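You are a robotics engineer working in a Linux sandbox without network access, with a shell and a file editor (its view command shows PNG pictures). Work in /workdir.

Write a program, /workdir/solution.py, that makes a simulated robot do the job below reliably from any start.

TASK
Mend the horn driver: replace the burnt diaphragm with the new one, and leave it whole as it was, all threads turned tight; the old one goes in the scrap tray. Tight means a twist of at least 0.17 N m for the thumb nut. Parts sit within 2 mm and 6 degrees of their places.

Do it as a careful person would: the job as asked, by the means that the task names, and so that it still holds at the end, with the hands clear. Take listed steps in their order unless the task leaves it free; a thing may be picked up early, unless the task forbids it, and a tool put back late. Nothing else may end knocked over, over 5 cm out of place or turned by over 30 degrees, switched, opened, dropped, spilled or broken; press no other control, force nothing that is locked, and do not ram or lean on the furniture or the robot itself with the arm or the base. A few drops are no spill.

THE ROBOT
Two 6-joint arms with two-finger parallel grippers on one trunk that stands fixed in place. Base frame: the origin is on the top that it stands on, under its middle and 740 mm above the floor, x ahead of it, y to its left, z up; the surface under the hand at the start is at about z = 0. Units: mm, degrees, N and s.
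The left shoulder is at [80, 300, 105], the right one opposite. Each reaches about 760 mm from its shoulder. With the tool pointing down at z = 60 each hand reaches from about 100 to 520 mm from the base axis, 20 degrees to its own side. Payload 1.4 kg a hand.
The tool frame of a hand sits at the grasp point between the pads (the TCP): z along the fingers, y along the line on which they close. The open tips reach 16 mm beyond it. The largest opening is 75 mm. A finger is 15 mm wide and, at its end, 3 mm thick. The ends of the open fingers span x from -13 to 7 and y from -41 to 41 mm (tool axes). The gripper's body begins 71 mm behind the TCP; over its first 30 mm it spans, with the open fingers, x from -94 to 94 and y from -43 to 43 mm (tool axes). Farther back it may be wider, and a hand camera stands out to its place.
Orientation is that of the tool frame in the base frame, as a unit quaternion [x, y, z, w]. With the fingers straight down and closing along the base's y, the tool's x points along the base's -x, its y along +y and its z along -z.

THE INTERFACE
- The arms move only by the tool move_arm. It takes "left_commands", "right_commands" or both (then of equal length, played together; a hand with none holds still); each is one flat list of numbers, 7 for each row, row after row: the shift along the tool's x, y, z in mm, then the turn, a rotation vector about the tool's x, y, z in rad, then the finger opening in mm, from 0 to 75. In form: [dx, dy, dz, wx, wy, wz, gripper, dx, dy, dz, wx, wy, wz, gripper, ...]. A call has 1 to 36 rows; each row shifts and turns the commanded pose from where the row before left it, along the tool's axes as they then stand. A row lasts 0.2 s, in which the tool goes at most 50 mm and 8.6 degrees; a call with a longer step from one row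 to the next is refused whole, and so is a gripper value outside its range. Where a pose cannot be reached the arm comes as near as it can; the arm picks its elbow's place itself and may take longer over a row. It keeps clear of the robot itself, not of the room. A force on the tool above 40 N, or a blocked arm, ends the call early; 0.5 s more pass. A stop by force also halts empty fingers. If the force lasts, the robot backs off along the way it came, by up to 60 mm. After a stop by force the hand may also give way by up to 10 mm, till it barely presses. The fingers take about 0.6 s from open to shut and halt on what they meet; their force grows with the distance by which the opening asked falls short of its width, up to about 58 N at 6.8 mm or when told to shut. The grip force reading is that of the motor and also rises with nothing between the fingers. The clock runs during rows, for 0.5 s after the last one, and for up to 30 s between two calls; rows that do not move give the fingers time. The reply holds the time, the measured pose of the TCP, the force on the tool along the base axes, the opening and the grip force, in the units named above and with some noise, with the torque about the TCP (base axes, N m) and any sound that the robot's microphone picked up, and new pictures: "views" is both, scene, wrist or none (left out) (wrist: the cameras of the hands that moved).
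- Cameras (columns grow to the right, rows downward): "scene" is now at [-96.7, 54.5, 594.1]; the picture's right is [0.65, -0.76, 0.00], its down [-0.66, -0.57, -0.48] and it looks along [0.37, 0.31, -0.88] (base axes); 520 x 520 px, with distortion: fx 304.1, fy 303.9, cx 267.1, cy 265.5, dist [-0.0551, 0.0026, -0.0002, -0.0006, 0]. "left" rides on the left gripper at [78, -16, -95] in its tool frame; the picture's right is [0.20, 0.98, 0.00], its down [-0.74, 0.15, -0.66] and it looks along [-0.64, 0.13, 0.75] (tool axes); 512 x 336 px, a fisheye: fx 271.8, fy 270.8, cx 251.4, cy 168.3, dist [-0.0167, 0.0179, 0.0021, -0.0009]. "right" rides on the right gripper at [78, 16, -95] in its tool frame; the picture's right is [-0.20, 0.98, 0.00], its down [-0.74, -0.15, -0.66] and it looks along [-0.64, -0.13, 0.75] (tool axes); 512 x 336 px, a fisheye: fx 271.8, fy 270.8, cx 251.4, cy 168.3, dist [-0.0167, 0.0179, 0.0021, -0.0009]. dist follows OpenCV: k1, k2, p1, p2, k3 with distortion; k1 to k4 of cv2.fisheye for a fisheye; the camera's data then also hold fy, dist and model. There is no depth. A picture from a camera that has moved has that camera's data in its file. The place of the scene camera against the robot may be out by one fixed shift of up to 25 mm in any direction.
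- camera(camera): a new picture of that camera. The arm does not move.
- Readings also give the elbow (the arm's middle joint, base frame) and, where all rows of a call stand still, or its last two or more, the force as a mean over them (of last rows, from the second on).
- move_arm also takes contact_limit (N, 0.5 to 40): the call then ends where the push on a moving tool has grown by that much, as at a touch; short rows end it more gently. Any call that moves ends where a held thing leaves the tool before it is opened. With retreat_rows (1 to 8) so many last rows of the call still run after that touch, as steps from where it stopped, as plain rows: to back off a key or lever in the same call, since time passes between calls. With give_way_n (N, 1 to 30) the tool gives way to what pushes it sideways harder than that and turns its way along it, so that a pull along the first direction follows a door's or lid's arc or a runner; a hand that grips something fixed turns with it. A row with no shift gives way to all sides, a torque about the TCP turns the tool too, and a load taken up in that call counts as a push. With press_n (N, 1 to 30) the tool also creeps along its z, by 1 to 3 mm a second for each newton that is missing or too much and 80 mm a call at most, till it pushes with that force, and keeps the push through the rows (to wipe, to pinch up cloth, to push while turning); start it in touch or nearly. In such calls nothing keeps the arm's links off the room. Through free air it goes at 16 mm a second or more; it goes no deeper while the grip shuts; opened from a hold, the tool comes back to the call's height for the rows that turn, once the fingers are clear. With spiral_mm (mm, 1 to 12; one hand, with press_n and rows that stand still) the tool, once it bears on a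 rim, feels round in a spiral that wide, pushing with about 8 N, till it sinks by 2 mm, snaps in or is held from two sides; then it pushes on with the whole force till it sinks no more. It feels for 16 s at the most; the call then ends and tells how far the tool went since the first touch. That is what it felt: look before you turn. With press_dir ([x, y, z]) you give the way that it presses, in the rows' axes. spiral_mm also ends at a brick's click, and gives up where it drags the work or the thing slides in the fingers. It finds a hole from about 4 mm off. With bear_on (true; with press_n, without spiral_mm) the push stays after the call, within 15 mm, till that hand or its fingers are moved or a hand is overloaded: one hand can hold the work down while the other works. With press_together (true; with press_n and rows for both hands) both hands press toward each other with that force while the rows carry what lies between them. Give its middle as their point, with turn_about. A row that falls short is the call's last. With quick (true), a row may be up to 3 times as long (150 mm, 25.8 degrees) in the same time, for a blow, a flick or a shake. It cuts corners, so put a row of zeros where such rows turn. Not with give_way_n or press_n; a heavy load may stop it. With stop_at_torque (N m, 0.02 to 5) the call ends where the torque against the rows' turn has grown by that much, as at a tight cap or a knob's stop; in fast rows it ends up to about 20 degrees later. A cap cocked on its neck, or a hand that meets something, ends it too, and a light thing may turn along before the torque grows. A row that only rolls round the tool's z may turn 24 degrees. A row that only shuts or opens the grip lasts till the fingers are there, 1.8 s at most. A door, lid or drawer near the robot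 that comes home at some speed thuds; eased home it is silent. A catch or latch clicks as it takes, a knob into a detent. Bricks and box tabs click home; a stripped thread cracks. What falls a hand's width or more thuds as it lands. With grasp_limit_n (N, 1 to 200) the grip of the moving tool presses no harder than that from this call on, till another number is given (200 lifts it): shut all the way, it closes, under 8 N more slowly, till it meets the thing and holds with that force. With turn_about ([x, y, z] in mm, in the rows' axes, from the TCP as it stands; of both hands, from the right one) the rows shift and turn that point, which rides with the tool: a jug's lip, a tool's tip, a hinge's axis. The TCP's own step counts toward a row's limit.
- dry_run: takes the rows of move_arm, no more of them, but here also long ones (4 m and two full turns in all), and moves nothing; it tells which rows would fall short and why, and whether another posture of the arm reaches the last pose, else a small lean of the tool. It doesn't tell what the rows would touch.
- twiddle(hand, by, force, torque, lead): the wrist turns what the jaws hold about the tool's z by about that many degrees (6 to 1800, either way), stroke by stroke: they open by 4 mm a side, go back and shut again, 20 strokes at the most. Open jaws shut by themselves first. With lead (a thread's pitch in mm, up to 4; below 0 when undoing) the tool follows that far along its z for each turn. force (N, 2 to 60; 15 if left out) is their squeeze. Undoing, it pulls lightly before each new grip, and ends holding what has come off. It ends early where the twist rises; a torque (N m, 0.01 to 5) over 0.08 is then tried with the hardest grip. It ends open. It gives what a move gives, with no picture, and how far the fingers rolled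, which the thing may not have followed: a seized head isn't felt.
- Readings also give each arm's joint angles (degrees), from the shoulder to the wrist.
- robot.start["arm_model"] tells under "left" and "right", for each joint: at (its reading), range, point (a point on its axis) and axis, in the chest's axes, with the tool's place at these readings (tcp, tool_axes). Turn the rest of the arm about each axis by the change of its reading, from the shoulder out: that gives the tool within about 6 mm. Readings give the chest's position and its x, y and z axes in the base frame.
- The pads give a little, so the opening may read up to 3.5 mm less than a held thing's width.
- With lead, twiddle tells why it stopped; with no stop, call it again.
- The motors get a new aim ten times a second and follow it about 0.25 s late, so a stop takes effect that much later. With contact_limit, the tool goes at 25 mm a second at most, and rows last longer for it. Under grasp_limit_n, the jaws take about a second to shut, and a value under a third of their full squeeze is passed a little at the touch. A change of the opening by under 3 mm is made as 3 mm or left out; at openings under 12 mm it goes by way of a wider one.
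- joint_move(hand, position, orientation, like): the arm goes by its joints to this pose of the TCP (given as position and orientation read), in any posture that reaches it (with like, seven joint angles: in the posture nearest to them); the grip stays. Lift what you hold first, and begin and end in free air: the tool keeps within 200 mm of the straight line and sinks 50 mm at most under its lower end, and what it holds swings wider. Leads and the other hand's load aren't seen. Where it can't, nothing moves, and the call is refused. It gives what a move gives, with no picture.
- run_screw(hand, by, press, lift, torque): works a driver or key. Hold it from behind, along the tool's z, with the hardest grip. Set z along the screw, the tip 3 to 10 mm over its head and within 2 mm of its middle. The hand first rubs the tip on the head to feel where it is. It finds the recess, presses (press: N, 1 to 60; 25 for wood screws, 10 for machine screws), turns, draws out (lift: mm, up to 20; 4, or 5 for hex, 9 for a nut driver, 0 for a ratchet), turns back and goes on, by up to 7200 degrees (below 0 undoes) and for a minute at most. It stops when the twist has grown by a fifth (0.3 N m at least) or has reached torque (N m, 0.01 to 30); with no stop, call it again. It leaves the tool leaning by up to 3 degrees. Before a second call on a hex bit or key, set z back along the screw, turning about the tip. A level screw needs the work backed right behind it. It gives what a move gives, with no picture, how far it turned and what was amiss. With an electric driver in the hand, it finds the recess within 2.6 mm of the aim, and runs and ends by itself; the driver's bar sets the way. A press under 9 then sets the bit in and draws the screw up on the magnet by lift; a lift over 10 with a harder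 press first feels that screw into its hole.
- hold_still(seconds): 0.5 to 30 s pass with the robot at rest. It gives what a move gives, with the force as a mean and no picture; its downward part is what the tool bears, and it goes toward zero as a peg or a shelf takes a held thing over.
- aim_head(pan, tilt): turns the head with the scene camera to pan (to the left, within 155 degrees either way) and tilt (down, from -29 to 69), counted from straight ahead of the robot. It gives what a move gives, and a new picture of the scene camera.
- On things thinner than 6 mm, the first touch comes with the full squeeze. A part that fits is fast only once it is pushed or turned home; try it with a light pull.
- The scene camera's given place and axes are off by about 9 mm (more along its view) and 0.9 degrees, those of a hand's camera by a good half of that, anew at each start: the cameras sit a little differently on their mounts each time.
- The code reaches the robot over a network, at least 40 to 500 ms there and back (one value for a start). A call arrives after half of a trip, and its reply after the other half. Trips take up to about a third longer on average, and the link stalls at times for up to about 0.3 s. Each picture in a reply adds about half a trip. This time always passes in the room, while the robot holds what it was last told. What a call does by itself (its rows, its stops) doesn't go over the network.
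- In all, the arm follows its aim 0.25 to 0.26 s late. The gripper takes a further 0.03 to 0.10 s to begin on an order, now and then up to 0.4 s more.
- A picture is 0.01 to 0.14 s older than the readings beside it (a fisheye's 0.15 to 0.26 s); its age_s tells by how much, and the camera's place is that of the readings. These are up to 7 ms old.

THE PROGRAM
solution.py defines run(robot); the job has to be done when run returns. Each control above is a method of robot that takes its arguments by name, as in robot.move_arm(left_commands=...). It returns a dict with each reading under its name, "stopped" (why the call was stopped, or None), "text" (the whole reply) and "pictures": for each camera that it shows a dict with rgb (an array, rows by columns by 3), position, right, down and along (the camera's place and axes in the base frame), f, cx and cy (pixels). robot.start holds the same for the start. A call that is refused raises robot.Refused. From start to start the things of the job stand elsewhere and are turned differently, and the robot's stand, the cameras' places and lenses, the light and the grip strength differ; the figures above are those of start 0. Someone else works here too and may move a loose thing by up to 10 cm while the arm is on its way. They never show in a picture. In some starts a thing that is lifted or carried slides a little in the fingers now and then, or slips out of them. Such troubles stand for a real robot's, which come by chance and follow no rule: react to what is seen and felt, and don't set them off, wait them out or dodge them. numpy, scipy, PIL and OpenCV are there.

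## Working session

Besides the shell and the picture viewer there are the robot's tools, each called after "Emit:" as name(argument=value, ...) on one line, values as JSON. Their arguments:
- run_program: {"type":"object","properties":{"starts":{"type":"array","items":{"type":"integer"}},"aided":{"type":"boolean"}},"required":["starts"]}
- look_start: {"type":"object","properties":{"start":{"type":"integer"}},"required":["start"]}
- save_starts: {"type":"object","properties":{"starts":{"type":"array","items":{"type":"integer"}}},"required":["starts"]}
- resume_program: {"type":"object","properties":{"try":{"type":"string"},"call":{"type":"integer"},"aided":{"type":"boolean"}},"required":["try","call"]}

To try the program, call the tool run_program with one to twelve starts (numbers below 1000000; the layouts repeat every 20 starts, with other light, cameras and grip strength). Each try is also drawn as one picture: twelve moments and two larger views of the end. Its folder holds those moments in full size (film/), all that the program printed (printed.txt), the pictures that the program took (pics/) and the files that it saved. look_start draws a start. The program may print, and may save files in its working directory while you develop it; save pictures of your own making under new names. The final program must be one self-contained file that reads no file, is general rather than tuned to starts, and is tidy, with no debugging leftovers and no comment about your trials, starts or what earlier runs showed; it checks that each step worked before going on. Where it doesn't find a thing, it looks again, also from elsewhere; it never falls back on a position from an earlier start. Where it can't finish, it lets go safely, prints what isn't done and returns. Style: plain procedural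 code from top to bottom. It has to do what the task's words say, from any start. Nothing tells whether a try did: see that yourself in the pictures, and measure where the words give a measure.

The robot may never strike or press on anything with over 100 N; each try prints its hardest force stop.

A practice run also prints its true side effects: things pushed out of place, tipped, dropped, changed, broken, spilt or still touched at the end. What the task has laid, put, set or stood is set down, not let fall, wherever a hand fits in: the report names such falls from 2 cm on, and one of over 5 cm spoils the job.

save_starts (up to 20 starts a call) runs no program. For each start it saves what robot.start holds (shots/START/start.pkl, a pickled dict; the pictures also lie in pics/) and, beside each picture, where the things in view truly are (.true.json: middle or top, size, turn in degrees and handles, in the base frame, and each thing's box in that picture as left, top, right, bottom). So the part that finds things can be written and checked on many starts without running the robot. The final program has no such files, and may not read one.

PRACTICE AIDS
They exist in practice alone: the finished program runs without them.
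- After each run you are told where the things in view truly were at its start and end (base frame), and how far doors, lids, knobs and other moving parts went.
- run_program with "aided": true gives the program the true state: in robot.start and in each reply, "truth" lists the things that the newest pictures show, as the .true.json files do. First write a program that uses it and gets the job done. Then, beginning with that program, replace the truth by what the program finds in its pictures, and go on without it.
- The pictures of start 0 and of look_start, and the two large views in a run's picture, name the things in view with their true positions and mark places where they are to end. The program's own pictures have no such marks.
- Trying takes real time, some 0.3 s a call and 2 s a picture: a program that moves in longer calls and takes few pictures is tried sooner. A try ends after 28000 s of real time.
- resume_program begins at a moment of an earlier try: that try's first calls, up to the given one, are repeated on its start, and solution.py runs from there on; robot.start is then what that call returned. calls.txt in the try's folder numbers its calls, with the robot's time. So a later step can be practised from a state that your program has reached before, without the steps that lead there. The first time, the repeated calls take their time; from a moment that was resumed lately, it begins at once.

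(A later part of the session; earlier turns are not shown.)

```bash
cd /workdir; ls; wc -l src/*.py; cat src/a_geom.py src/b_fit.py
```

```text
__pycache__
dev
pics
runs
shots
solution.py
src
start0
  138 src/a_geom.py
  218 src/b_fit.py
   98 src/c_find.py
  225 src/d_arm.py
  253 src/e_see.py
  241 src/f_handle.py
  163 src/g_nuts.py
   79 src/z_main.py
 1415 total
import math

import cv2
import numpy as np
from scipy.spatial.transform import Rotation

# Sizes in mm. A shape is a list of upright drums (x, y, radius, bottom, top, edges), where
# edges names the outlines to look for: t = top rim, b = bottom rim, s = sides.
BOARD_Z = 16.0
PLATE_Z = 68.0
TRAVEL_Z = 135.0
WORK_AREA = np.array([300.0, 0, 0])
STUDS = [(56 * math.cos(a), 56 * math.sin(a)) for a in np.radians([180, 60, -60])]
MAGNET = ([(0, 0, 70, BOARD_Z, 56, ''), (0, 0, 67.4, 56, PLATE_Z, 't')]
          + [(x, y, 2.4, PLATE_Z, 81.1, 'bts') for x, y in STUDS])
# The parts. Each shows a circle of this radius and colour at the height top. It is held with the
# TCP at the height hold, and meets its seat when it is still lead above it.
NUT = {'name': 'thumb nut', 'top': 24.5, 'radius': 11.7, 'colour': 'brass', 'span': 12, 'symmetry': 0,
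       'hold': 26, 'opening': 40, 'force': 50, 'lead': 2.2,
       'shape': [(0, 0, 7.1, 0, 12.6, 'bs'), (0, 0, 12, 12.6, 24.4, 'bts'), (0, 0, 10.4, 24.4, 26.2, 't')]}
CAP = {'name': 'back cap', 'top': 22, 'radius': 27.15, 'colour': 'blue', 'span': 67, 'symmetry': 120,
       'hold': 24, 'opening': 72, 'force': 35, 'lead': 13,
       'shape': ([(0, 0, 27.15, 0, 21, 'bts'), (0, 0, 25, 21, 23.2, 't')]
                 + [(x, y, 10.6, 0, 5, 'bt') for x, y in STUDS] + [(x, y, 3.4, 4.9, 5, 't') for x, y in STUDS])}
NEW = {'name': 'new diaphragm', 'top': 16, 'radius': 22.6, 'colour': 'bright', 'span': 23, 'symmetry': 0,
       'hold': 24, 'opening': 60, 'force': 8, 'lead': 6,
       'shape': [(0, 0, 17.5, 0, 6, ''), (0, 0, 22.6, 6.6, 15.5, 'bts'), (0, 0, 17.2, 15.5, 16.6, 't')]}
BURNT = dict(NEW, name='burnt diaphragm', colour='dark', force=12,
             shape=[(0, 0, 17.5, 0, 7, ''), (0, 0, 22.35, 7.5, 15.5, 'bts'), (0, 0, 17.55, 15.5, 16.6, 't')])
TRAY = {'side': 94, 'floor': 20, 'rim': 42}
# The nuts: height of the foot when home and when off the thread, and the turn between, in degrees.
HOME_Z, FREE_Z, THREAD = 73.0, 79.0, 2160
TIGHT = 0.17
TOUCH = 9.0
# Where to slide a part to, in turn, until it sinks into its seat.
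SHIFTS = [(0, 0), (0, 0), (1.3, 0), (-1.3, 0), (0, 1.3), (0, -1.3)]
# A finger's outline as its camera sees it: (x, distance from the gripping face, z).
FINGER = np.array([[7.8, 20.2, -45], [7.9, 7.4, -14.5], [7.7, 2.6, 12.2], [7.7, 0, 12.7],
                   [-5.1, -0.4, 10.5], [-55.3, 2.7, -45]])
DOWN = np.diag([-1.0, 1.0, -1.0])


class Mishap(Exception):
    """A step did not work out."""


# ---------------------------------------------------------------- poses and cameras

def frame(place=(0, 0, 0), axes=np.eye(3)):
    pose = np.eye(4)
    pose[:3, :3], pose[:3, 3] = axes, place
    return pose


def turn(degrees):
    return Rotation.from_rotvec(degrees, degrees=True).as_matrix()


def turn_of(axes):
    return Rotation.from_matrix(axes).as_rotvec(degrees=True)


def inv(pose):
    return frame(-pose[:3, :3].T @ pose[:3, 3], pose[:3, :3].T)


def apply(pose, points):
    return np.asarray(points, float) @ pose[:3, :3].T + pose[:3, 3]


def norm(vector):
    return float(np.linalg.norm(vector))


def wrap(angle, period=360):
    return (angle + period / 2) % period - period / 2


def about_z(angle):
    return frame(axes=turn([0, 0, angle]))


def raised(pose, height):
    return frame([0, 0, height]) @ pose


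def lean(pose):
    """Angle between a part's axis and the vertical."""
    return math.degrees(math.acos(np.clip(pose[2, 2], -1, 1)))


def levelled(pose):
    return frame(pose[:3, 3], turn([0, 0, math.degrees(math.atan2(pose[1, 0] - pose[0, 1], pose[0, 0] + pose[1, 1]))]))


def camera_pose(pic):
    axes = np.array([pic['right'], pic['down'], pic['along']], float).T
    return frame(pic['position'], Rotation.from_matrix(axes).as_matrix())


def project(pic, points):
    """Pixels of points given in the camera's frame."""
    k = pic['dist']
    r = np.maximum(np.hypot(points[..., 0], points[..., 1]), 1e-9)
    if pic['model'] == 'fisheye':
        t = np.arctan2(r, points[..., 2])
        scale = t * np.polyval([k[3], k[2], k[1], k[0], 1], t * t) / r
    else:
        t = np.minimum(r / np.maximum(points[..., 2], 1e-6), 2.0)
        scale = t * np.polyval([k[4], k[1], k[0], 1], t * t) / r
    return points[..., :2] * scale[..., None] * [pic['f'], pic['fy']] + [pic['cx'], pic['cy']]


def rays(pic, pixels):
    """Unit directions of pixels in the camera's frame."""
    k = pic['dist']
    xy = (np.asarray(pixels, float) - [pic['cx'], pic['cy']]) / [pic['f'], pic['fy']]
    t = d = np.maximum(np.linalg.norm(xy, axis=-1, keepdims=True), 1e-9)
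    fisheye = pic['model'] == 'fisheye'
    for _ in range(8):
        t = d / np.polyval([k[3], k[2], k[1], k[0], 1] if fisheye else [k[4], k[1], k[0], 1], t * t)
    t = t if fisheye else np.arctan(t)
    return np.concatenate([np.sin(t) * xy / d, np.cos(t)], -1)


def sample(image, pixels):
    flat = pixels.reshape(-1, pixels.shape[-2], 2).astype(np.float32)
    values = cv2.remap(image, flat, None, cv2.INTER_LINEAR, borderMode=cv2.BORDER_REPLICATE)
    return values.reshape(pixels.shape[:-1] + image.shape[2:])


def tone(pic):
    if 'tone' not in pic:
        lifted = 16 * np.sqrt(np.asarray(pic['rgb'], np.float32) + 6)
        pic['tone'] = cv2.GaussianBlur(lifted, (0, 0), 0.7)
    return pic['tone']


# ---------------------------------------------------------------- fitting outlines to pictures

def moved(shape, x, y, z):
    return [(a + x, b + y, r, low + z, high + z, edges) for a, b, r, low, high, edges in shape]


def outline(shape, eye, gap=1.5):
    """Points and tangents of a shape's rims and sides, seen from eye."""
    points, tangents = [], []
    for x, y, r, low, high, edges in shape:
        a = np.linspace(0, 2 * np.pi, int(2 * np.pi * r / min(gap, r / 8)), endpoint=False)
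        for z in [low] * ('b' in edges) + [high] * ('t' in edges):
            points.append(np.stack([x + r * np.cos(a), y + r * np.sin(a), z + 0 * a], 1))
            tangents.append(np.stack([-np.sin(a), np.cos(a), 0 * a], 1))
        away = math.hypot(eye[0] - x, eye[1] - y)
        if 's' in edges and away > 1.5 * r:
            z = np.arange(low + 1, high - 0.5, gap)
            for side in (1, -1):
                b = math.atan2(eye[1] - y, eye[0] - x) + side * math.acos(r / away)
                points.append(np.stack([x + r * math.cos(b) + 0 * z, y + r * math.sin(b) + 0 * z, z], 1))
                tangents.append(np.tile([0.0, 0.0, 1.0], (len(z), 1)))
    return np.vstack(points), np.vstack(tangents)


def behind_drums(points, eye, shape, grow):
    way = eye - points
    a = np.maximum(way[:, 0] ** 2 + way[:, 1] ** 2, 1e-9)
    rise = np.where(np.abs(way[:, 2]) < 1e-6, 1e-6, way[:, 2])
    hidden = np.zeros(len(points), bool)
    for x, y, r, low, high, _ in shape:
        u, v = points[:, 0] - x, points[:, 1] - y
        b = u * way[:, 0] + v * way[:, 1]
        root = np.sqrt(np.maximum(b * b - a * (u * u + v * v - (r + grow) ** 2), 0))
        t0, t1 = (low - points[:, 2]) / rise, (high + grow - points[:, 2]) / rise
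        enter = np.maximum(np.maximum((-b - root) / a, np.minimum(t0, t1)), 0)
        hidden |= np.minimum(np.minimum((root - b) / a, np.maximum(t0, t1)), 1) > enter
    return hidden


def behind_fingers(points, eye, width):
    """Which points (tool frame) the fingers or the gripper's body hide from the hand's camera."""
    sides = [(1, 0, 0, 9.5), (0, -1, 0, 1.0), (-1, 0, 0.73, 15.5)]
    pieces = (sides + [(0, 0, 1, 15), (0, 1, 0.18, 6.3)], sides + [(0, 0, 1, -12), (0, 1, 0.43, 3.5)])
    hidden = (eye[0] - points[:, 0]) > 2.6 * (points[:, 2] - eye[2])
    for side in (1, -1):
        start, end = (p * [1, side, 1] - [0, width / 2, 0] for p in (points, eye))
        for piece in np.array(pieces):
            room = piece[:, 3] - start @ piece[:, :3].T
            speed = (end - start) @ piece[:, :3].T
            t = room / np.where(np.abs(speed) < 1e-9, 1e-9, speed)
            enter = np.where(speed < 0, t, 0).max(1)
            hidden |= np.where(speed >= 0, t, 1).min(1) > np.maximum(enter, 0)
    return hidden


def in_sight(pic, points):
    """Which points (camera frame) lie in the picture and are not hidden by the hand."""
    pixels = project(pic, points)
    rows, columns = pic['rgb'].shape[:2]
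    seen = (pixels > 3).all(-1) & (pixels < [columns - 4, rows - 4]).all(-1)
    if 'mount' in pic:
        seen &= ~behind_fingers(apply(pic['mount'], points), pic['mount'][:3, 3], pic['width'])
    return seen


def visible_outline(pic, shape, pose, covers=()):
    """The visible part of the outline of a shape at pose (camera frame); covers stand before it."""
    eye = inv(pose)[:3, 3]
    points, tangents = outline(shape, eye)
    seen = in_sight(pic, apply(pose, points)) & ~behind_drums(points, eye, shape, -0.3)
    for cover, where in covers:
        seen &= ~behind_drums(apply(inv(where) @ pose, points), inv(where)[:3, 3], cover, 1.5)
    return points[seen], tangents[seen]


def pixels_and_normals(pic, pose, points, tangents):
    pixels = project(pic, apply(pose, points))
    along = project(pic, apply(pose, points + 0.1 * tangents)) - pixels
    along /= np.maximum(np.linalg.norm(along, axis=1, keepdims=True), 1e-9)
    return pixels, along[:, ::-1] * [1, -1]


def nearest_edges(pic, pixels, normals, reach, brighter=False):
    """Offset along each normal to the best edge within reach, and that edge's strength."""
    steps = np.arange(-reach - 1, reach + 1.01, 0.5)
    line = pixels[:, None] + steps[:, None] * normals[:, None]
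    along = normals[:, None, ::-1] * [1, -1]
    profile = sum(sample(tone(pic), line + k * along) for k in (-1, 0, 1)) / 3
    change = profile[:, 2:] - profile[:, :-2]
    slope = np.maximum(change.mean(2), 0) if brighter else np.linalg.norm(change, axis=2)
    steps, middle = steps[2:-2], slope[:, 1:-1]
    peak = (middle >= slope[:, 2:]) & (middle > slope[:, :-2])
    merit = peak * (middle if brighter else np.sqrt(middle)) * np.exp(-0.5 * (steps / (0.8 * reach)) ** 2)
    best, each = merit.argmax(1), np.arange(len(pixels))
    a, b, c = (slope[each, best + k] for k in range(3))
    offset = steps[best] + 0.25 * np.clip((a - c) / np.minimum(a - 2 * b + c, -1e-6), -2, 2)
    return offset, np.where(merit.max(1) > 0, b, 0)


def nudged(pose, step, pivot):
    """Pose shifted by step[:3] and turned by step[3:] about pivot, in its own axes."""
    axes = turn(step[3:])
    return pose @ frame(pivot + step[:3] - axes @ pivot, axes)


def align(sights, guess, slack, pivot, reaches, start=None, brighter=False):
    """Fit a pose to edges. sights(pose) lists (picture, points, tangents); slack is how far, in mm
    and degrees, the pose is expected to be from guess. Gives the pose and the share of points on edges."""
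    pose, pivot, share = guess if start is None else start, np.asarray(pivot, float), 0.0
    stiffness = 1 / np.asarray(slack, float) ** 2
    for reach in reaches:
        found = []
        for pic, points, tangents in sights(pose):
            if len(points) >= 8:
                pixels, normals = pixels_and_normals(pic, pose, points, tangents)
                offset, strength = nearest_edges(pic, pixels, normals, reach, brighter)
                found.append((pic, points, pixels + offset[:, None] * normals, normals, strength))
        if not found:
            return pose, 0.0
        strength = np.concatenate([item[4] for item in found])

        def misses(trial):
            return np.concatenate([((project(pic, apply(trial, points)) - goal) * normals).sum(1)
                                   for pic, points, goal, normals, _ in found])

        slopes = np.stack([(misses(nudged(pose, 0.01 * e, pivot)) - misses(pose)) / 0.01 for e in np.eye(6)], 1)
        relative = inv(guess) @ pose
        drift = np.r_[apply(relative, pivot) - pivot, turn_of(relative[:3, :3])]
        miss, step = misses(pose), np.zeros(6)
        for scale in reach * np.array([1, 0.5, 0.3, 0.25, 0.25]):
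            weight = 0.3 * np.clip(strength / 12, 0, 1) ** 2 / (1 + ((miss + slopes @ step) / scale) ** 2)
            step = -np.linalg.solve(slopes.T @ (weight[:, None] * slopes) + np.diag(stiffness),
                                    slopes.T @ (weight * miss) + stiffness * drift)
        pose = nudged(pose, step, pivot)
        share = float(np.mean((np.abs(miss + slopes @ step) < 0.9) & (strength > 5)))
    return pose, share


def edge_maps(pic):
    """How clear an edge is at each pixel, for twelve directions."""
    if 'edges' not in pic:
        gx, gy = cv2.Sobel(tone(pic), -1, 1, 0) / 8, cv2.Sobel(tone(pic), -1, 0, 1) / 8
        slopes = [np.linalg.norm(gx * math.cos(a) + gy * math.sin(a), axis=2) for a in np.arange(12) * np.pi / 12]
        pic['edges'] = np.array([cv2.GaussianBlur(np.clip(slopes[k] - slopes[k - 6], 0, 8), (0, 0), 1.3)
                                 for k in range(12)])
    return pic['edges']


def best_shifts(pic, pixels, normals, reach, count):
    """The shifts in the picture that lay an outline best on edges."""
    maps = [np.pad(m, reach) for m in edge_maps(pic)]
    kinds = np.round(np.arctan2(normals[:, 1], normals[:, 0]) * 12 / np.pi).astype(int) % 12
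    size = 2 * reach + 1
    merit = sum(maps[k][v:v + size, u:u + size] for (u, v), k in zip(np.round(pixels).astype(int), kinds))
    shifts = []
    for _ in range(count):
        v, u = np.unravel_index(merit.argmax(), merit.shape)
        shifts.append(np.array([u, v]) - reach)
        merit[max(v - 5, 0):v + 6, max(u - 5, 0):u + 7] = -1
    return shifts


def on_edges(pic, shape, pose, covers):
    """How well a shape's outline lies on the picture's edges."""
    pixels, normals = pixels_and_normals(pic, pose, *visible_outline(pic, shape, pose, covers))
    kinds = np.round(np.arctan2(normals[:, 1], normals[:, 0]) * 12 / np.pi).astype(int) % 12
    u, v = np.round(pixels).astype(int).T
    return edge_maps(pic)[kinds, v, u].sum() / (len(u) + 20)


def fit(pic, shape, guess, slack, search=0, covers=(), pivot=(0, 0, 0), spin=0):
    """Pose (camera frame) of a shape near guess and how well it fits, 0 to 1. It is sought within
    search pixels, and within spin degrees about its own axis."""
    def sights(pose):
        return [(pic, *visible_outline(pic, shape, pose, covers))]

    _, points, tangents = sights(guess)[0]
    if len(points) < 20:
        return guess, 0.0
    starts, reaches = [guess], (7, 5, 4, 3, 3, 2, 2, 2)
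    if search:
        pixels, normals = pixels_and_normals(pic, guess, points, tangents)
        middle = apply(guess, points).mean(0)
        for shift in best_shifts(pic, pixels, normals, search, 3):
            way = rays(pic, project(pic, middle) + shift)
            starts.append(frame(way * norm(middle) - middle) @ guess)
    fits = [align(sights, guess, slack, pivot, reaches, start) for start in starts]
    pose, share = max(fits, key=lambda result: result[1])
    if spin:
        turns = [about_z(angle) for angle in np.arange(-spin, spin + 1, 2.0)]
        best = max(turns, key=lambda by: on_edges(pic, shape, pose @ by, covers))
        turned = align(sights, guess @ best, slack, pivot, reaches, pose @ best)
        if turned[1] > share + 0.04:
            return turned
    return pose, share


def finger_outline(width):
    points, tangents = [], []
    for side in (1, -1):
        corners = FINGER * [1, side, 1] + [0, side * width / 2, 0]
        for a, b, count in zip(corners, corners[1:], (14, 14, 2, 6, 24)):
            points.append(a + (np.arange(count)[:, None] + 0.5) / count * (b - a))
            tangents.append(np.tile(side * (a - b) / norm(b - a), (count, 1)))
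    return np.vstack(points), np.vstack(tangents)


def fit_mount(pics, nominal):
    """The camera's true pose on its hand, from the dark fingers in its pictures."""
    def sights(_):
        return [(pic, *finger_outline(pic['width'])) for pic in pics]

    fits = [align(sights, inv(nominal), [4, 4, 4, 0.3, 0.3, 0.3], nominal[:3, 3], (16, 12, 8, 5, 3, 2, 2),
                  inv(nominal) @ frame(shift), True) for shift in ([0, 0, 0], [5, 0, 4], [-5, 0, -4])]
    pose, share = max(fits, key=lambda result: result[1])
    return inv(pose), share
```

```bash
cd /workdir; cat src/c_find.py src/d_arm.py
```

```text
# ---------------------------------------------------------------- finding things in a picture

def plan_view(pic, camera, middle, span, z, step):
    """The picture laid flat on the level z: its grid of places, their tones and which are in sight."""
    ticks = np.arange(-span, span + 0.1, step)
    grid = np.stack(np.broadcast_arrays(middle[0] + ticks, middle[1] + ticks[:, None], z), -1)
    points = apply(inv(camera), grid)
    seen = in_sight(pic, points.reshape(-1, 3)).reshape(grid.shape[:2])
    return grid, sample(tone(pic), project(pic, points)), seen


def tint(pic, tones, colour):
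    """How much these tones of the picture have the named colour, 0 to 1."""
    red, green, blue = np.moveaxis(np.log(tones), -1, 0)
    usual = math.log(np.median(tone(pic)[::4, ::4, 1]))
    amount = {'blue': np.minimum(blue - red - 0.3, 3 * (green - red)),
              'red': np.minimum(red - green, red - blue + 0.2) - 0.45,
              'brass': np.minimum(red - blue - 0.03, 0.65 - red + green),
              'bright': red - usual - 0.05,
              'dark': np.minimum(usual - green - 0.1, 0.65 - red + green)}[colour]
    return np.clip(amount / 0.2, 0, 1)


def peaks(merit, apart, count):
    merit, found = merit.copy(), []
    for _ in range(count):
        v, u = np.unravel_index(merit.argmax(), merit.shape)
        found.append(((v, u), float(merit[v, u])))
        cv2.circle(merit, (int(u), int(v)), int(apart), -9.0, -1)
    return found


def cell_offsets(reach):
    ticks = np.arange(-math.ceil(reach), math.ceil(reach) + 1)
    return ticks + 1j * ticks[:, None]


def blend(values, weights):
    return cv2.filter2D(values.astype(float), -1, weights.astype(float), borderType=cv2.BORDER_CONSTANT)


def circles(pic, camera, part, foot, middle, span):
    """The likeliest places of a part that stands on the level foot, within span of middle."""
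    step = min(part['radius'] / 10, 3.0)
    grid, tones, seen = plan_view(pic, camera, middle, span + part['radius'], foot + part['top'], step)
    offsets = cell_offsets(15 * max(part['radius'] / step / 10, 1))
    away = np.abs(offsets) * step / part['radius']
    slope = cv2.Sobel(tones, -1, 1, 0) / 8 + 1j * cv2.Sobel(tones, -1, 0, 1) / 8
    field = (slope ** 2).sum(2) / ((np.abs(slope) ** 2).sum(2) + 25) * seen
    ring = np.exp(-0.5 * ((away - 1) * part['radius'] / (0.6 * step + 0.02 * part['radius'])) ** 2)
    ring = ring / ring.sum() * np.exp(2j * np.angle(offsets))
    inside, outside = away < 0.95, (away > 1.2) & (away < 1.5)
    roundness = np.maximum(blend(field.real, ring.real) + blend(field.imag, ring.imag), 0)
    contrast = blend(tint(pic, tones, part['colour']) * seen, inside / inside.sum() - outside / outside.sum())
    found = peaks(roundness ** 2 * (0.3 + contrast), part['radius'] / step, 3)
    return [np.r_[grid[cell][:2], foot] for cell, merit in found if merit > 0.08]


def coloured(pic, part, pose):
    """How much the top of a part at pose (camera frame) has that part's colour."""
    spots = cell_offsets(6).ravel() * part['radius'] / 6
    spots = spots[np.abs(spots) < 0.92 * part['radius']]
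    points = apply(pose, np.c_[spots.real, spots.imag, np.full(len(spots), part['top'])])
    seen = in_sight(pic, points)
    return float((tint(pic, sample(tone(pic), project(pic, points)), part['colour']) * seen).sum() / (seen.sum() + 5))


def tray_in(pic, camera, middle, span):
    """The middle of the red scrap tray, or None."""
    grid, tones, seen = plan_view(pic, camera, middle, span, TRAY['rim'] - 6, 3.0)
    red = tint(pic, tones, 'red')
    offsets, best = cell_offsets(TRAY['side'] / 3) * 3, (0.3, None)
    for angle in np.radians(np.arange(0, 90, 7.5)):
        turned = offsets * np.exp(1j * angle)
        square = np.maximum(np.abs(turned.real), np.abs(turned.imag)) < TRAY['side'] / 2 + 2
        (cell, value), = peaks(blend((1.5 * red - 0.5) * seen, square / square.sum()), 1, 1)
        if value > best[0]:
            best = value, grid[cell]
    return best[1]


def bare_board(pic, camera, driver, shape):
    """A grid of places round the driver, and which of them are bare board."""
    grid, tones, seen = plan_view(pic, camera, driver[:3, 3], 300, BOARD_Z, 3.0)
    logs = np.log(tones)
    edges = np.sqrt((cv2.Sobel(logs, -1, 1, 0) ** 2 + cv2.Sobel(logs, -1, 0, 1) ** 2).sum(2)) / 8
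    hues = cv2.blur(logs - logs.mean(2, keepdims=True), (3, 3))
    places = apply(inv(driver), grid)
    hidden = behind_drums(places.reshape(-1, 3), (inv(driver) @ camera)[:3, 3], shape, 10).reshape(seen.shape)
    smooth = seen & (edges < 0.05) & ~hidden
    usual = np.median(hues[smooth & (np.linalg.norm(places[..., :2], axis=2) < 150)], 0)
    bare = (hidden | smooth & (np.linalg.norm(hues - usual, axis=2) < 0.045)).astype(np.uint8)
    reached = hidden.astype(np.uint8)
    for _ in range(70):
        reached = cv2.dilate(reached, cv2.getStructuringElement(cv2.MORPH_CROSS, (3, 3))) * bare
    return grid[..., :2], cv2.morphologyEx(reached, cv2.MORPH_CLOSE, np.ones((3, 3)))
# ---------------------------------------------------------------- one arm
# An arm is a dict. Its true pose is the read one plus an error that is learnt from its camera:
# steady offsets of the joints and of the room, and a rest that holds until the next picture.

RADII = np.arange(100, 521, 15)


def new_arm(robot, name):
    side = 1 if name == 'left' else -1
    axes = np.array([[0.2031 * side, 0.9791, 0], [-0.7383, 0.1532 * side, -0.6569], [-0.6432, 0.1334 * side, 0.754]])
    mount = frame([78, -16 * side, -95.5], Rotation.from_matrix(axes.T).as_matrix())
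    spread = np.array([1.5, 1, 1, 1, 2, 2, 4, 15, 15, 3, 4.0])
    arm = {'robot': robot, 'name': name, 'reply': robot.start, 'grip': 75.0, 'mount': mount, 'calibrated': False,
           'model': {key: np.array(value, float) for key, value in robot.start['arm_model'][name].items()},
           'chest': frame(robot.start['chest position'], np.array(robot.start['chest axes'], float).T),
           'offsets': np.zeros(11), 'doubt': np.diag(spread ** 2), 'rest': np.zeros(6),
           'held': None, 'hold': None, 'meant': None}
    arm['base'] = apply(arm['chest'], arm['model']['point'][0])[:2]
    arm['home'] = read_pose(arm)[:3, 3]
    arm['ceilings'] = [next((z for z in np.arange(TRAVEL_Z, 20, -10)
                             if reaches(arm, upright([*arm['base'] + [r, 0], z + 5], 0))), 0.0) for r in RADII]
    return arm


def reading(arm, what):
    return np.array(arm['reply'][arm['name'] + '_' + what], float)


def read_pose(arm):
    return frame(reading(arm, 'position'), Rotation.from_quat(reading(arm, 'orientation')).as_matrix())


def chain(arm, angles):
    """The tool's pose at these joint angles, and how a degree of each joint shifts and turns it."""
    model, link, joints = arm['model'], arm['chest'], []
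    for point, axis, change in zip(model['point'], model['axis'], angles - model['at']):
        joints.append((apply(link, point), link[:3, :3] @ axis))
        axes = turn(axis * change)
        link = link @ frame(point - axes @ point, axes)
    pose = link @ frame(model['tcp'], model['tool_axes'].T)
    points, axes = np.array(joints).transpose(1, 0, 2)
    return pose, np.c_[np.radians(np.cross(axes, pose[:3, 3] - points)), axes].T


def difference(pose, goal):
    return np.r_[goal[:3, 3] - pose[:3, 3], turn_of(goal[:3, :3] @ pose[:3, :3].T)]


def displaced(pose, by):
    return frame(pose[:3, 3] + by[:3], turn(by[3:]) @ pose[:3, :3])


def joints_for(arm, goal, angles):
    for _ in range(12):
        pose, slopes = chain(arm, angles)
        step = np.linalg.solve(slopes.T @ slopes + 1e-3 * np.eye(7), slopes.T @ difference(pose, goal))
        angles = angles + step / max(1.0, np.abs(step).max() / 25)
        if np.abs(step).max() < 0.3:
            break
    return angles


def error_slopes(arm, angles):
    pose, slopes = chain(arm, angles)
    return np.c_[slopes, np.eye(6)[:, :3], np.r_[np.radians(np.cross([0, 0, 1], pose[:3, 3])), 0, 0, 1]]


def error_at(arm, angles):
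    return error_slopes(arm, angles) @ arm['offsets'] + arm['rest']


def tool(arm):
    return displaced(read_pose(arm), error_at(arm, reading(arm, 'joint angles')))


def camera(arm):
    return tool(arm) @ arm['mount']


def learn(arm, true):
    """Take in a measured true pose of the tool."""
    slopes, doubt = error_slopes(arm, reading(arm, 'joint angles')), arm['doubt']
    error = difference(read_pose(arm), true)
    gain = doubt @ slopes.T @ np.linalg.inv(slopes @ doubt @ slopes.T + np.diag([4, 4, 4, 0.5, 0.5, 0.8]))
    arm['offsets'] = arm['offsets'] + gain @ (error - slopes @ arm['offsets'])
    arm['doubt'] = doubt - gain @ slopes @ doubt
    arm['rest'] = error - slopes @ arm['offsets']


def upright(place, yaw):
    return frame(place, turn([0, 0, yaw]) @ DOWN)


def yaw_of(pose):
    return math.degrees(math.atan2(-pose[0, 1], pose[1, 1]))


def heading(arm, place):
    """The yaw at which the wrist is in the middle of its range over this place."""
    return math.degrees(math.atan2(place[1] - arm['base'][1], place[0] - arm['base'][0]))


def twist(arm, pose):
    return wrap(yaw_of(pose) - heading(arm, pose[:3, 3]))


def reaches(arm, pose):
    angles = joints_for(arm, pose, arm['model']['at'])
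    low, high = arm['model']['range'].T
    margin = np.minimum((high - low) / 2 - 0.5, 1.0)
    return gap(chain(arm, angles)[0], pose)[0] < 1 and bool(np.all((angles > low + margin) & (angles < high - margin)))


def ceiling(arm, place):
    """How high the hand can travel over this place, pointing down."""
    return float(np.interp(norm(place[:2] - arm['base']), RADII, arm['ceilings'], 0, 0))


def gap(pose, goal):
    by = difference(pose, goal)
    return norm(by[:3]), norm(by[3:])


def rows_along(arm, poses, step=25.0, angle=7.0, start=None):
    """Rows that take the tool from where it is, or from start, through these true poses."""
    here, angles, rows = tool(arm) if start is None else start, reading(arm, 'joint angles'), []
    last = displaced(here, -error_at(arm, angles))
    for goal in poses:
        by = difference(here, goal)
        count = max(1, math.ceil(max(norm(by[:3]) / step, norm(by[3:]) / angle)))
        for k in range(1, count + 1):
            pose = displaced(here, by * k / count)
            angles = joints_for(arm, displaced(pose, -error_at(arm, angles)), angles)
            aim = displaced(pose, -error_at(arm, angles))
            change, last = inv(last) @ aim, aim
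            rows.append([*change[:3, 3], *np.radians(turn_of(change[:3, :3]))])
        here = goal
    return rows


def still(count):
    return [[0.0] * 6] * count


def play(arm, rows, **options):
    """Run rows. Tells whether a torque limit ended them; any other stop, or a lost part, is a mishap."""
    options = {name: value for name, value in options.items() if value is not None}
    for first in range(0, len(rows), 36):
        flat = [float(value) for row in rows[first:first + 36] for value in [*row, arm['grip']]]
        arm['reply'] = arm['robot'].move_arm(**{arm['name'] + '_commands': flat}, **options)
        stopped, arm['meant'] = arm['reply']['stopped'] or '', None
        if arm['held'] and ('left the tool' in stopped or reading(arm, 'width') < arm['held']['radius']):
            part, arm['held'] = arm['held'], None
            last = levelled(tool(arm) @ arm['hold'])
            part.update(pose=raised(last, BOARD_Z - last[2, 3]), fitted=False)
            raise Mishap('the %s slipped out of the fingers' % part['name'])
        if stopped and 'torque' not in stopped:
            raise Mishap(stopped)
        if stopped:
            return True
    return False


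def move(arm, goal, within=3.0, tries=5, **options):
    """Go to goal, and make up for the soft joints until the readings are within so many mm of it."""
    for _ in range(tries):
        distance, angle = gap(tool(arm), goal)
        if distance <= within and angle <= max(within, 1.5):
            break
        play(arm, rows_along(arm, [goal]), **options)


def rise(arm):
    here = tool(arm)
    if here[2, 3] < ceiling(arm, here[:3, 3]) - 8:
        out = here @ frame([0, 0, -25])
        top = upright([*out[:2, 3], ceiling(arm, out[:3, 3])], yaw_of(here))
        play(arm, rows_along(arm, [out, top] if top[2, 3] > out[2, 3] else [top]))
        move(arm, top, 8, 2)


def travel(arm, place, yaw):
    """Rise, and go over place at the travelling height."""
    rise(arm)
    here = tool(arm)
    ends = np.array([[*here[:2, 3], twist(arm, here)], [*place[:2], wrap(yaw - heading(arm, place))]])
    count = math.ceil(max(norm(ends[1, :2] - ends[0, :2]) / 24, abs(ends[1, 2] - ends[0, 2]) / 6.5, 1))
    poses = [upright([*p[:2], ceiling(arm, p)], heading(arm, p) + p[2]) for p in np.linspace(*ends, count + 1)[1:]]
    play(arm, rows_along(arm, poses, 35, 8))
    move(arm, poses[-1], 8, 2)


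def lower(arm, goal, lead, depth):
    """Feel the way down to goal until the tool bears on something, or is depth below goal. The tool
    is kept on goal's vertical until it is lead above it. Gives the height over goal at the end."""
    heights = [tool(arm)[2, 3] - goal[2, 3]]
    for _ in range(40):
        free = heights[-1] > lead + 0.5 and reading(arm, 'wrist_force')[2] < 3
        play(arm, rows_along(arm, [raised(goal, heights[-1] - 2) if free else raised(tool(arm), -2)]))
        heights.append(tool(arm)[2, 3] - goal[2, 3])
        stalled = len(heights) > 2 and heights[-3] - heights[-1] < 1 and reading(arm, 'wrist_force')[2] > 4
        if stalled or heights[-1] < -depth:
            break
    return heights[-1]


def set_grip(arm, opening, force=200):
    arm['grip'] = float(opening)
    play(arm, still(2), grasp_limit_n=force)


def picture(arm, rows=()):
    play(arm, [*rows, *still(1)], views='wrist')
    return dict(arm['reply']['pictures'][arm['name']], mount=arm['mount'], width=float(reading(arm, 'width')))


def calibrate(arm):
    """Find where the camera sits against the fingers."""
    pics = []
    for opening in (45, 75):
        set_grip(arm, opening)
        pics.append(picture(arm))
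    mount, share = fit_mount(pics, arm['mount'])
    if share > 0.6:
        arm.update(mount=mount, calibrated=True)
```

```bash
cd /workdir; cat src/e_see.py
```

```text
# ---------------------------------------------------------------- knowing where things are
# A part is either fitted, and then sits at its seat in the driver's frame, or held, or lies at its pose.

def new_job(robot):
    nuts = [dict(NUT, fitted=True, pose=None, seat=frame([x, y, HOME_Z])) for x, y in STUDS]
    cap = dict(CAP, fitted=True, pose=None, seat=frame([0, 0, PLATE_Z]))
    burnt = dict(BURNT, fitted=True, pose=None, seat=frame([0, 0, PLATE_Z - 6]))
    new = dict(NEW, fitted=False, pose=None, seat=burnt['seat'])
    return {'robot': robot, 'arms': [new_arm(robot, 'left'), new_arm(robot, 'right')], 'arm': None,
            'nuts': nuts, 'cap': cap, 'burnt': burnt, 'new': new, 'parts': nuts + [cap, burnt, new],
            'driver': None, 'driver seen': False, 'tray': None, 'scene shift': np.zeros(3), 'board': None}


def pose_of(job, part):
    return job['driver'] @ part['seat'] if part['fitted'] else part['pose']


def driver_shape(job, without=None):
    fitted = [part for part in job['parts'] if part['fitted'] and part is not without]
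    return MAGNET + [drum for part in fitted for drum in moved(part['shape'], *part['seat'][:3, 3])]


def standing(job, without=None, spaces=True):
    """Shapes and poses of all that is known to stand about, and of the spaces to be kept free."""
    held = [arm['held'] for arm in job['arms']] + [without]
    things = [(part['shape'], part['pose']) for part in job['parts']
              if not part['fitted'] and part['pose'] is not None and not any(part is other for other in held)]
    if spaces:
        things += [(part['shape'], part['spot']) for part in job['parts'] if 'spot' in part and part is not without]
    if spaces and job['tray'] is not None:
        things.append(([(0, 0, 0.6 * TRAY['side'], 0, TRAY['rim'], '')], frame([*job['tray'][:2], 0])))
    return things + [(driver_shape(job, without), job['driver'])]


def covers_of(job, part, view):
    """What may hide a loose part from a camera."""
    return [(shape, inv(view) @ pose) for shape, pose in standing(job, part, False)]


def scene_views(job):
    """Pictures of the scene camera and its poses: as the head stands, then turned to either side."""
    robot = job['robot']
    for pan in (None, 30, -10, 65, -50):
        reply = robot.camera(camera='scene') if pan is None else robot.aim_head(pan=pan, tilt=58)
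        pic = dict(reply['pictures']['scene'])
        yield pic, frame(job['scene shift']) @ camera_pose(pic)


def go_home(arm):
    if norm(tool(arm)[:2, 3] - arm['home'][:2]) > 30:
        travel(arm, arm['home'], heading(arm, arm['home']))


def go_over(job, arm, place, yaw=None):
    """Send the other hand out of the way and this one over place."""
    for other in job['arms']:
        if other is not arm:
            go_home(other)
    travel(arm, place, heading(arm, place) if yaw is None else yaw)
    if not arm['calibrated'] and not arm['held']:
        calibrate(arm)


def see_held(arm, pic):
    """Measure whether the held part has slid in the fingers; gives what it covers in the picture."""
    part = arm['held']
    if not part:
        return []
    guess, pivot = inv(arm['mount']) @ arm['hold'], (0, 0, part['top'])
    pose, share = fit(pic, part['shape'], guess, [0.8, 0.8, 1.5, 2, 2, 2], 8, pivot=pivot)
    if share < 0.6:
        wide = fit(pic, part['shape'], guess, [4, 4, 6, 10, 10, 10], 30, pivot=pivot)
        pose, share = wide if wide[1] > share + 0.1 else (pose, share)
    was, now = apply(guess, pivot), apply(pose, pivot)
    if share > 0.45:
        slid = part['symmetry'] or norm(now - was) > 0.8 or gap(pose, guess)[1] > 2
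        arm['hold'] = arm['mount'] @ (pose if slid else frame(now * norm(was) / norm(now) - was) @ guess)
    return [(part['shape'], pose)]


def see_driver(job, without=None, rows=()):
    """Take a picture, after these rows, and learn from it where the hand is against the driver."""
    arm = job['arm']
    pic = picture(arm, rows)
    covers = see_held(arm, pic)
    if without:
        covers.append((without['shape'], inv(camera(arm)) @ pose_of(job, without)))
    guess, shape = inv(camera(arm)) @ job['driver'], driver_shape(job, without)
    pose, share = fit(pic, shape, guess, [4, 4, 3, 0.7, 0.7, 0.25 if arm['held'] else 0.7], 14, covers, (0, 0, 80))
    if share < 0.6:
        pose, share = fit(pic, shape, guess, [4, 4, 3, 1.5, 1.5, 2], 14, covers, (0, 0, 80), 8)
    distance, angle = gap(pose @ frame([0, 0, 80]), guess @ frame([0, 0, 80]))
    if share < 0.55 or distance > 12 or angle > 8:
        job['driver seen'] = False
        raise Mishap('the driver is not where it was')
    learn(arm, job['driver'] @ inv(pose) @ inv(arm['mount']))
    return pic


def driver_in(job, pic, view, middle, span, near):
    """The driver's pose in a picture, or None."""
    mark, foot = (CAP, PLATE_Z) if job['cap']['fitted'] else ({'top': PLATE_Z, 'radius': 67.4, 'colour': 'bright'}, 0)
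    axes = np.eye(3) if job['driver'] is None else job['driver'][:3, :3]
    slack = [8, 8, 8, 3, 3, 3] if near else [4, 4, 15, 1, 1, 3]
    for place in circles(pic, view, mark, foot, middle, span):
        guess = inv(view) @ frame([*place[:2], 0], axes)
        pose, share = fit(pic, driver_shape(job), guess, slack, 10 * near, see_held(job['arm'], pic) if near else [],
                          (0, 0, 80), 60)
        if share > 0.6:
            return view @ pose
    return None


def grounded(pose):
    return frame([*apply(pose, [0, 0, 80])[:2], 0], levelled(pose)[:3, :3])


def find_driver(job):
    """Find the driver from the head, then closely with the hand that is nearer to it."""
    first = job['board'] is None
    for pic, view in scene_views(job):
        rough = driver_in(job, pic, view, WORK_AREA, 450, False)
        if rough is None:
            for arm in job['arms']:
                go_home(arm)
            continue
        rough = job['driver'] = grounded(rough)
        arm = job['arm'] = job['arm'] or min(job['arms'], key=lambda arm: norm(rough[:2, 3] - arm['base']))
        go_over(job, arm, rough[:3, 3])
        close = driver_in(job, picture(arm), camera(arm), rough[:3, 3], 100, True)
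        if close is None:
            continue
        job['driver'] = frame(grounded(close)[:3, 3], (rough if first else grounded(close))[:3, :3])
        learn(arm, job['driver'] @ inv(close) @ tool(arm))
        if first:
            job['scene shift'] = job['driver'][:3, 3] - rough[:3, 3]
            view = frame(job['scene shift']) @ view
            job['board'] = bare_board(pic, view, job['driver'], driver_shape(job))
        job['driver seen'] = True
        return
    raise Mishap('the driver was not found')


def postures(part, place):
    """Guesses of how a part may lie at place, with their slack."""
    yield frame(place), [5, 5, 4, 3, 3, 3]
    if part['colour'] == 'bright':
        for way in np.radians(np.arange(0, 360, 60)):
            axes = turn([30 * math.cos(way), 30 * math.sin(way), 0])
            yield frame(place + [0, 0, part['top'] - 4] - axes[:, 2] * part['top'], axes), [8, 8, 8, 12, 12, 3]


def part_in(job, arm, part, middle, span):
    """The pose of a loose part within span of middle, from a new picture of this hand, or None."""
    pic, best = picture(arm), (0.55, None)
    view = camera(arm)
    covers = covers_of(job, part, view)
    others = [pose_of(job, other) for other in job['parts'] if other is not part and other['name'] == part['name']]
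    for foot in (BOARD_Z, 0.0, PLATE_Z):
        for place in circles(pic, view, part, foot, middle, span):
            for guess, slack in postures(part, place):
                pose, share = fit(pic, part['shape'], inv(view) @ guess, slack, 6, covers, (0, 0, part['top']),
                                  part['symmetry'] / 2)
                taken = any(other is not None and gap(other, view @ pose)[0] < 18 for other in others)
                if share > best[0] and not taken and coloured(pic, part, pose) > 0.25:
                    best = share, view @ pose
                if best[0] > 0.72:
                    return best[1]
    return best[1]


def places_to_look(job, part):
    last = None if part['pose'] is None else part['pose'][:3, 3]
    if last is not None:
        yield last
    for pic, view in scene_views(job):
        yield from circles(pic, view, part, BOARD_Z, WORK_AREA if last is None else last, 400 if last is None else 200)[:2]
    middle = job['driver'][:3, 3] if last is None else last
    for radius, count in ((100, 6), (220, 10)):
        for way in np.linspace(0, 2 * np.pi, count, endpoint=False):
            yield middle + [radius * math.cos(way), radius * math.sin(way), 0]


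def arm_for(job, place, spare=0):
    """The working arm if it reaches place, else the other, else None."""
    arms = sorted(job['arms'], key=lambda arm: arm is not job['arm'])
    return next((arm for arm in arms if ceiling(arm, place) >= 75 + spare), None)


def locate(job, part):
    """Find a loose part; gives the arm whose hand is then over it."""
    tried = []
    for place in places_to_look(job, part):
        for _ in range(3):
            arm = arm_for(job, place)
            if not arm or any(arm is other and norm(place[:2] - there[:2]) < 25 for other, there in tried):
                break
            tried.append((arm, place))
            go_over(job, arm, place)
            pose = part_in(job, arm, part, place, 120)
            if pose is None:
                break
            if part['symmetry']:
                turned = turn_of((inv(pose) @ part['pose'])[:3, :3])[2]
                pose = pose @ about_z(turned - wrap(turned, part['symmetry']))
            part['pose'] = pose
            if norm(pose[:2, 3] - place[:2]) < 40 and arm_for(job, pose[:3, 3], -25):
                return arm
            place = pose[:3, 3]
    raise Mishap('the %s was not found' % part['name'])


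def see_part(job, arm, part):
    """Take a picture and correct the pose of a loose part under the hand."""
    pic = picture(arm)
    view = camera(arm)
    pose, share = fit(pic, part['shape'], inv(view) @ part['pose'], [5, 5, 2, 3, 3, 2], 16,
                      covers_of(job, part, view), (0, 0, part['top']), 4 * bool(part['symmetry']))
    if share < 0.5:
        raise Mishap('the %s is not where it was' % part['name'])
    part['pose'] = view @ pose


def see_seated(job, part, slack):
    """How a fitted part sits against its seat."""
    arm, nut = job['arm'], part['name'] == NUT['name']
    for again in (False, True):
        if again:
            rise(arm)
        pic = see_driver(job, part if again or not nut else None)
        view = inv(camera(arm))
        guess = view @ pose_of(job, part)
        covers = [(driver_shape(job, part)[len(MAGNET):], view @ job['driver'])] if nut else []
        pose, share = fit(pic, part['shape'], guess, np.add(slack, 3 * again), 8 + 12 * again, covers, (0, 0, part['top']))
        if share > 0.45 and again and nut:
            raise Mishap('the hand was not over the thumb nut')
        if share > 0.45:
            return inv(guess) @ pose
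    part.update(pose=pose_of(job, part), fitted=False)
    raise Mishap('the %s is not on its seat' % part['name'])


def find_tray(job):
    for pic, view in scene_views(job):
        job['tray'] = tray_in(pic, view, WORK_AREA, 550)
        if job['tray'] is not None:
            return
        place = job['driver'][:3, 3] + [0, -math.copysign(130, job['arm']['base'][1]), 0]
        if ceiling(job['arm'], place) > 100:
            go_over(job, job['arm'], place)
    raise Mishap('the scrap tray was not found')
```

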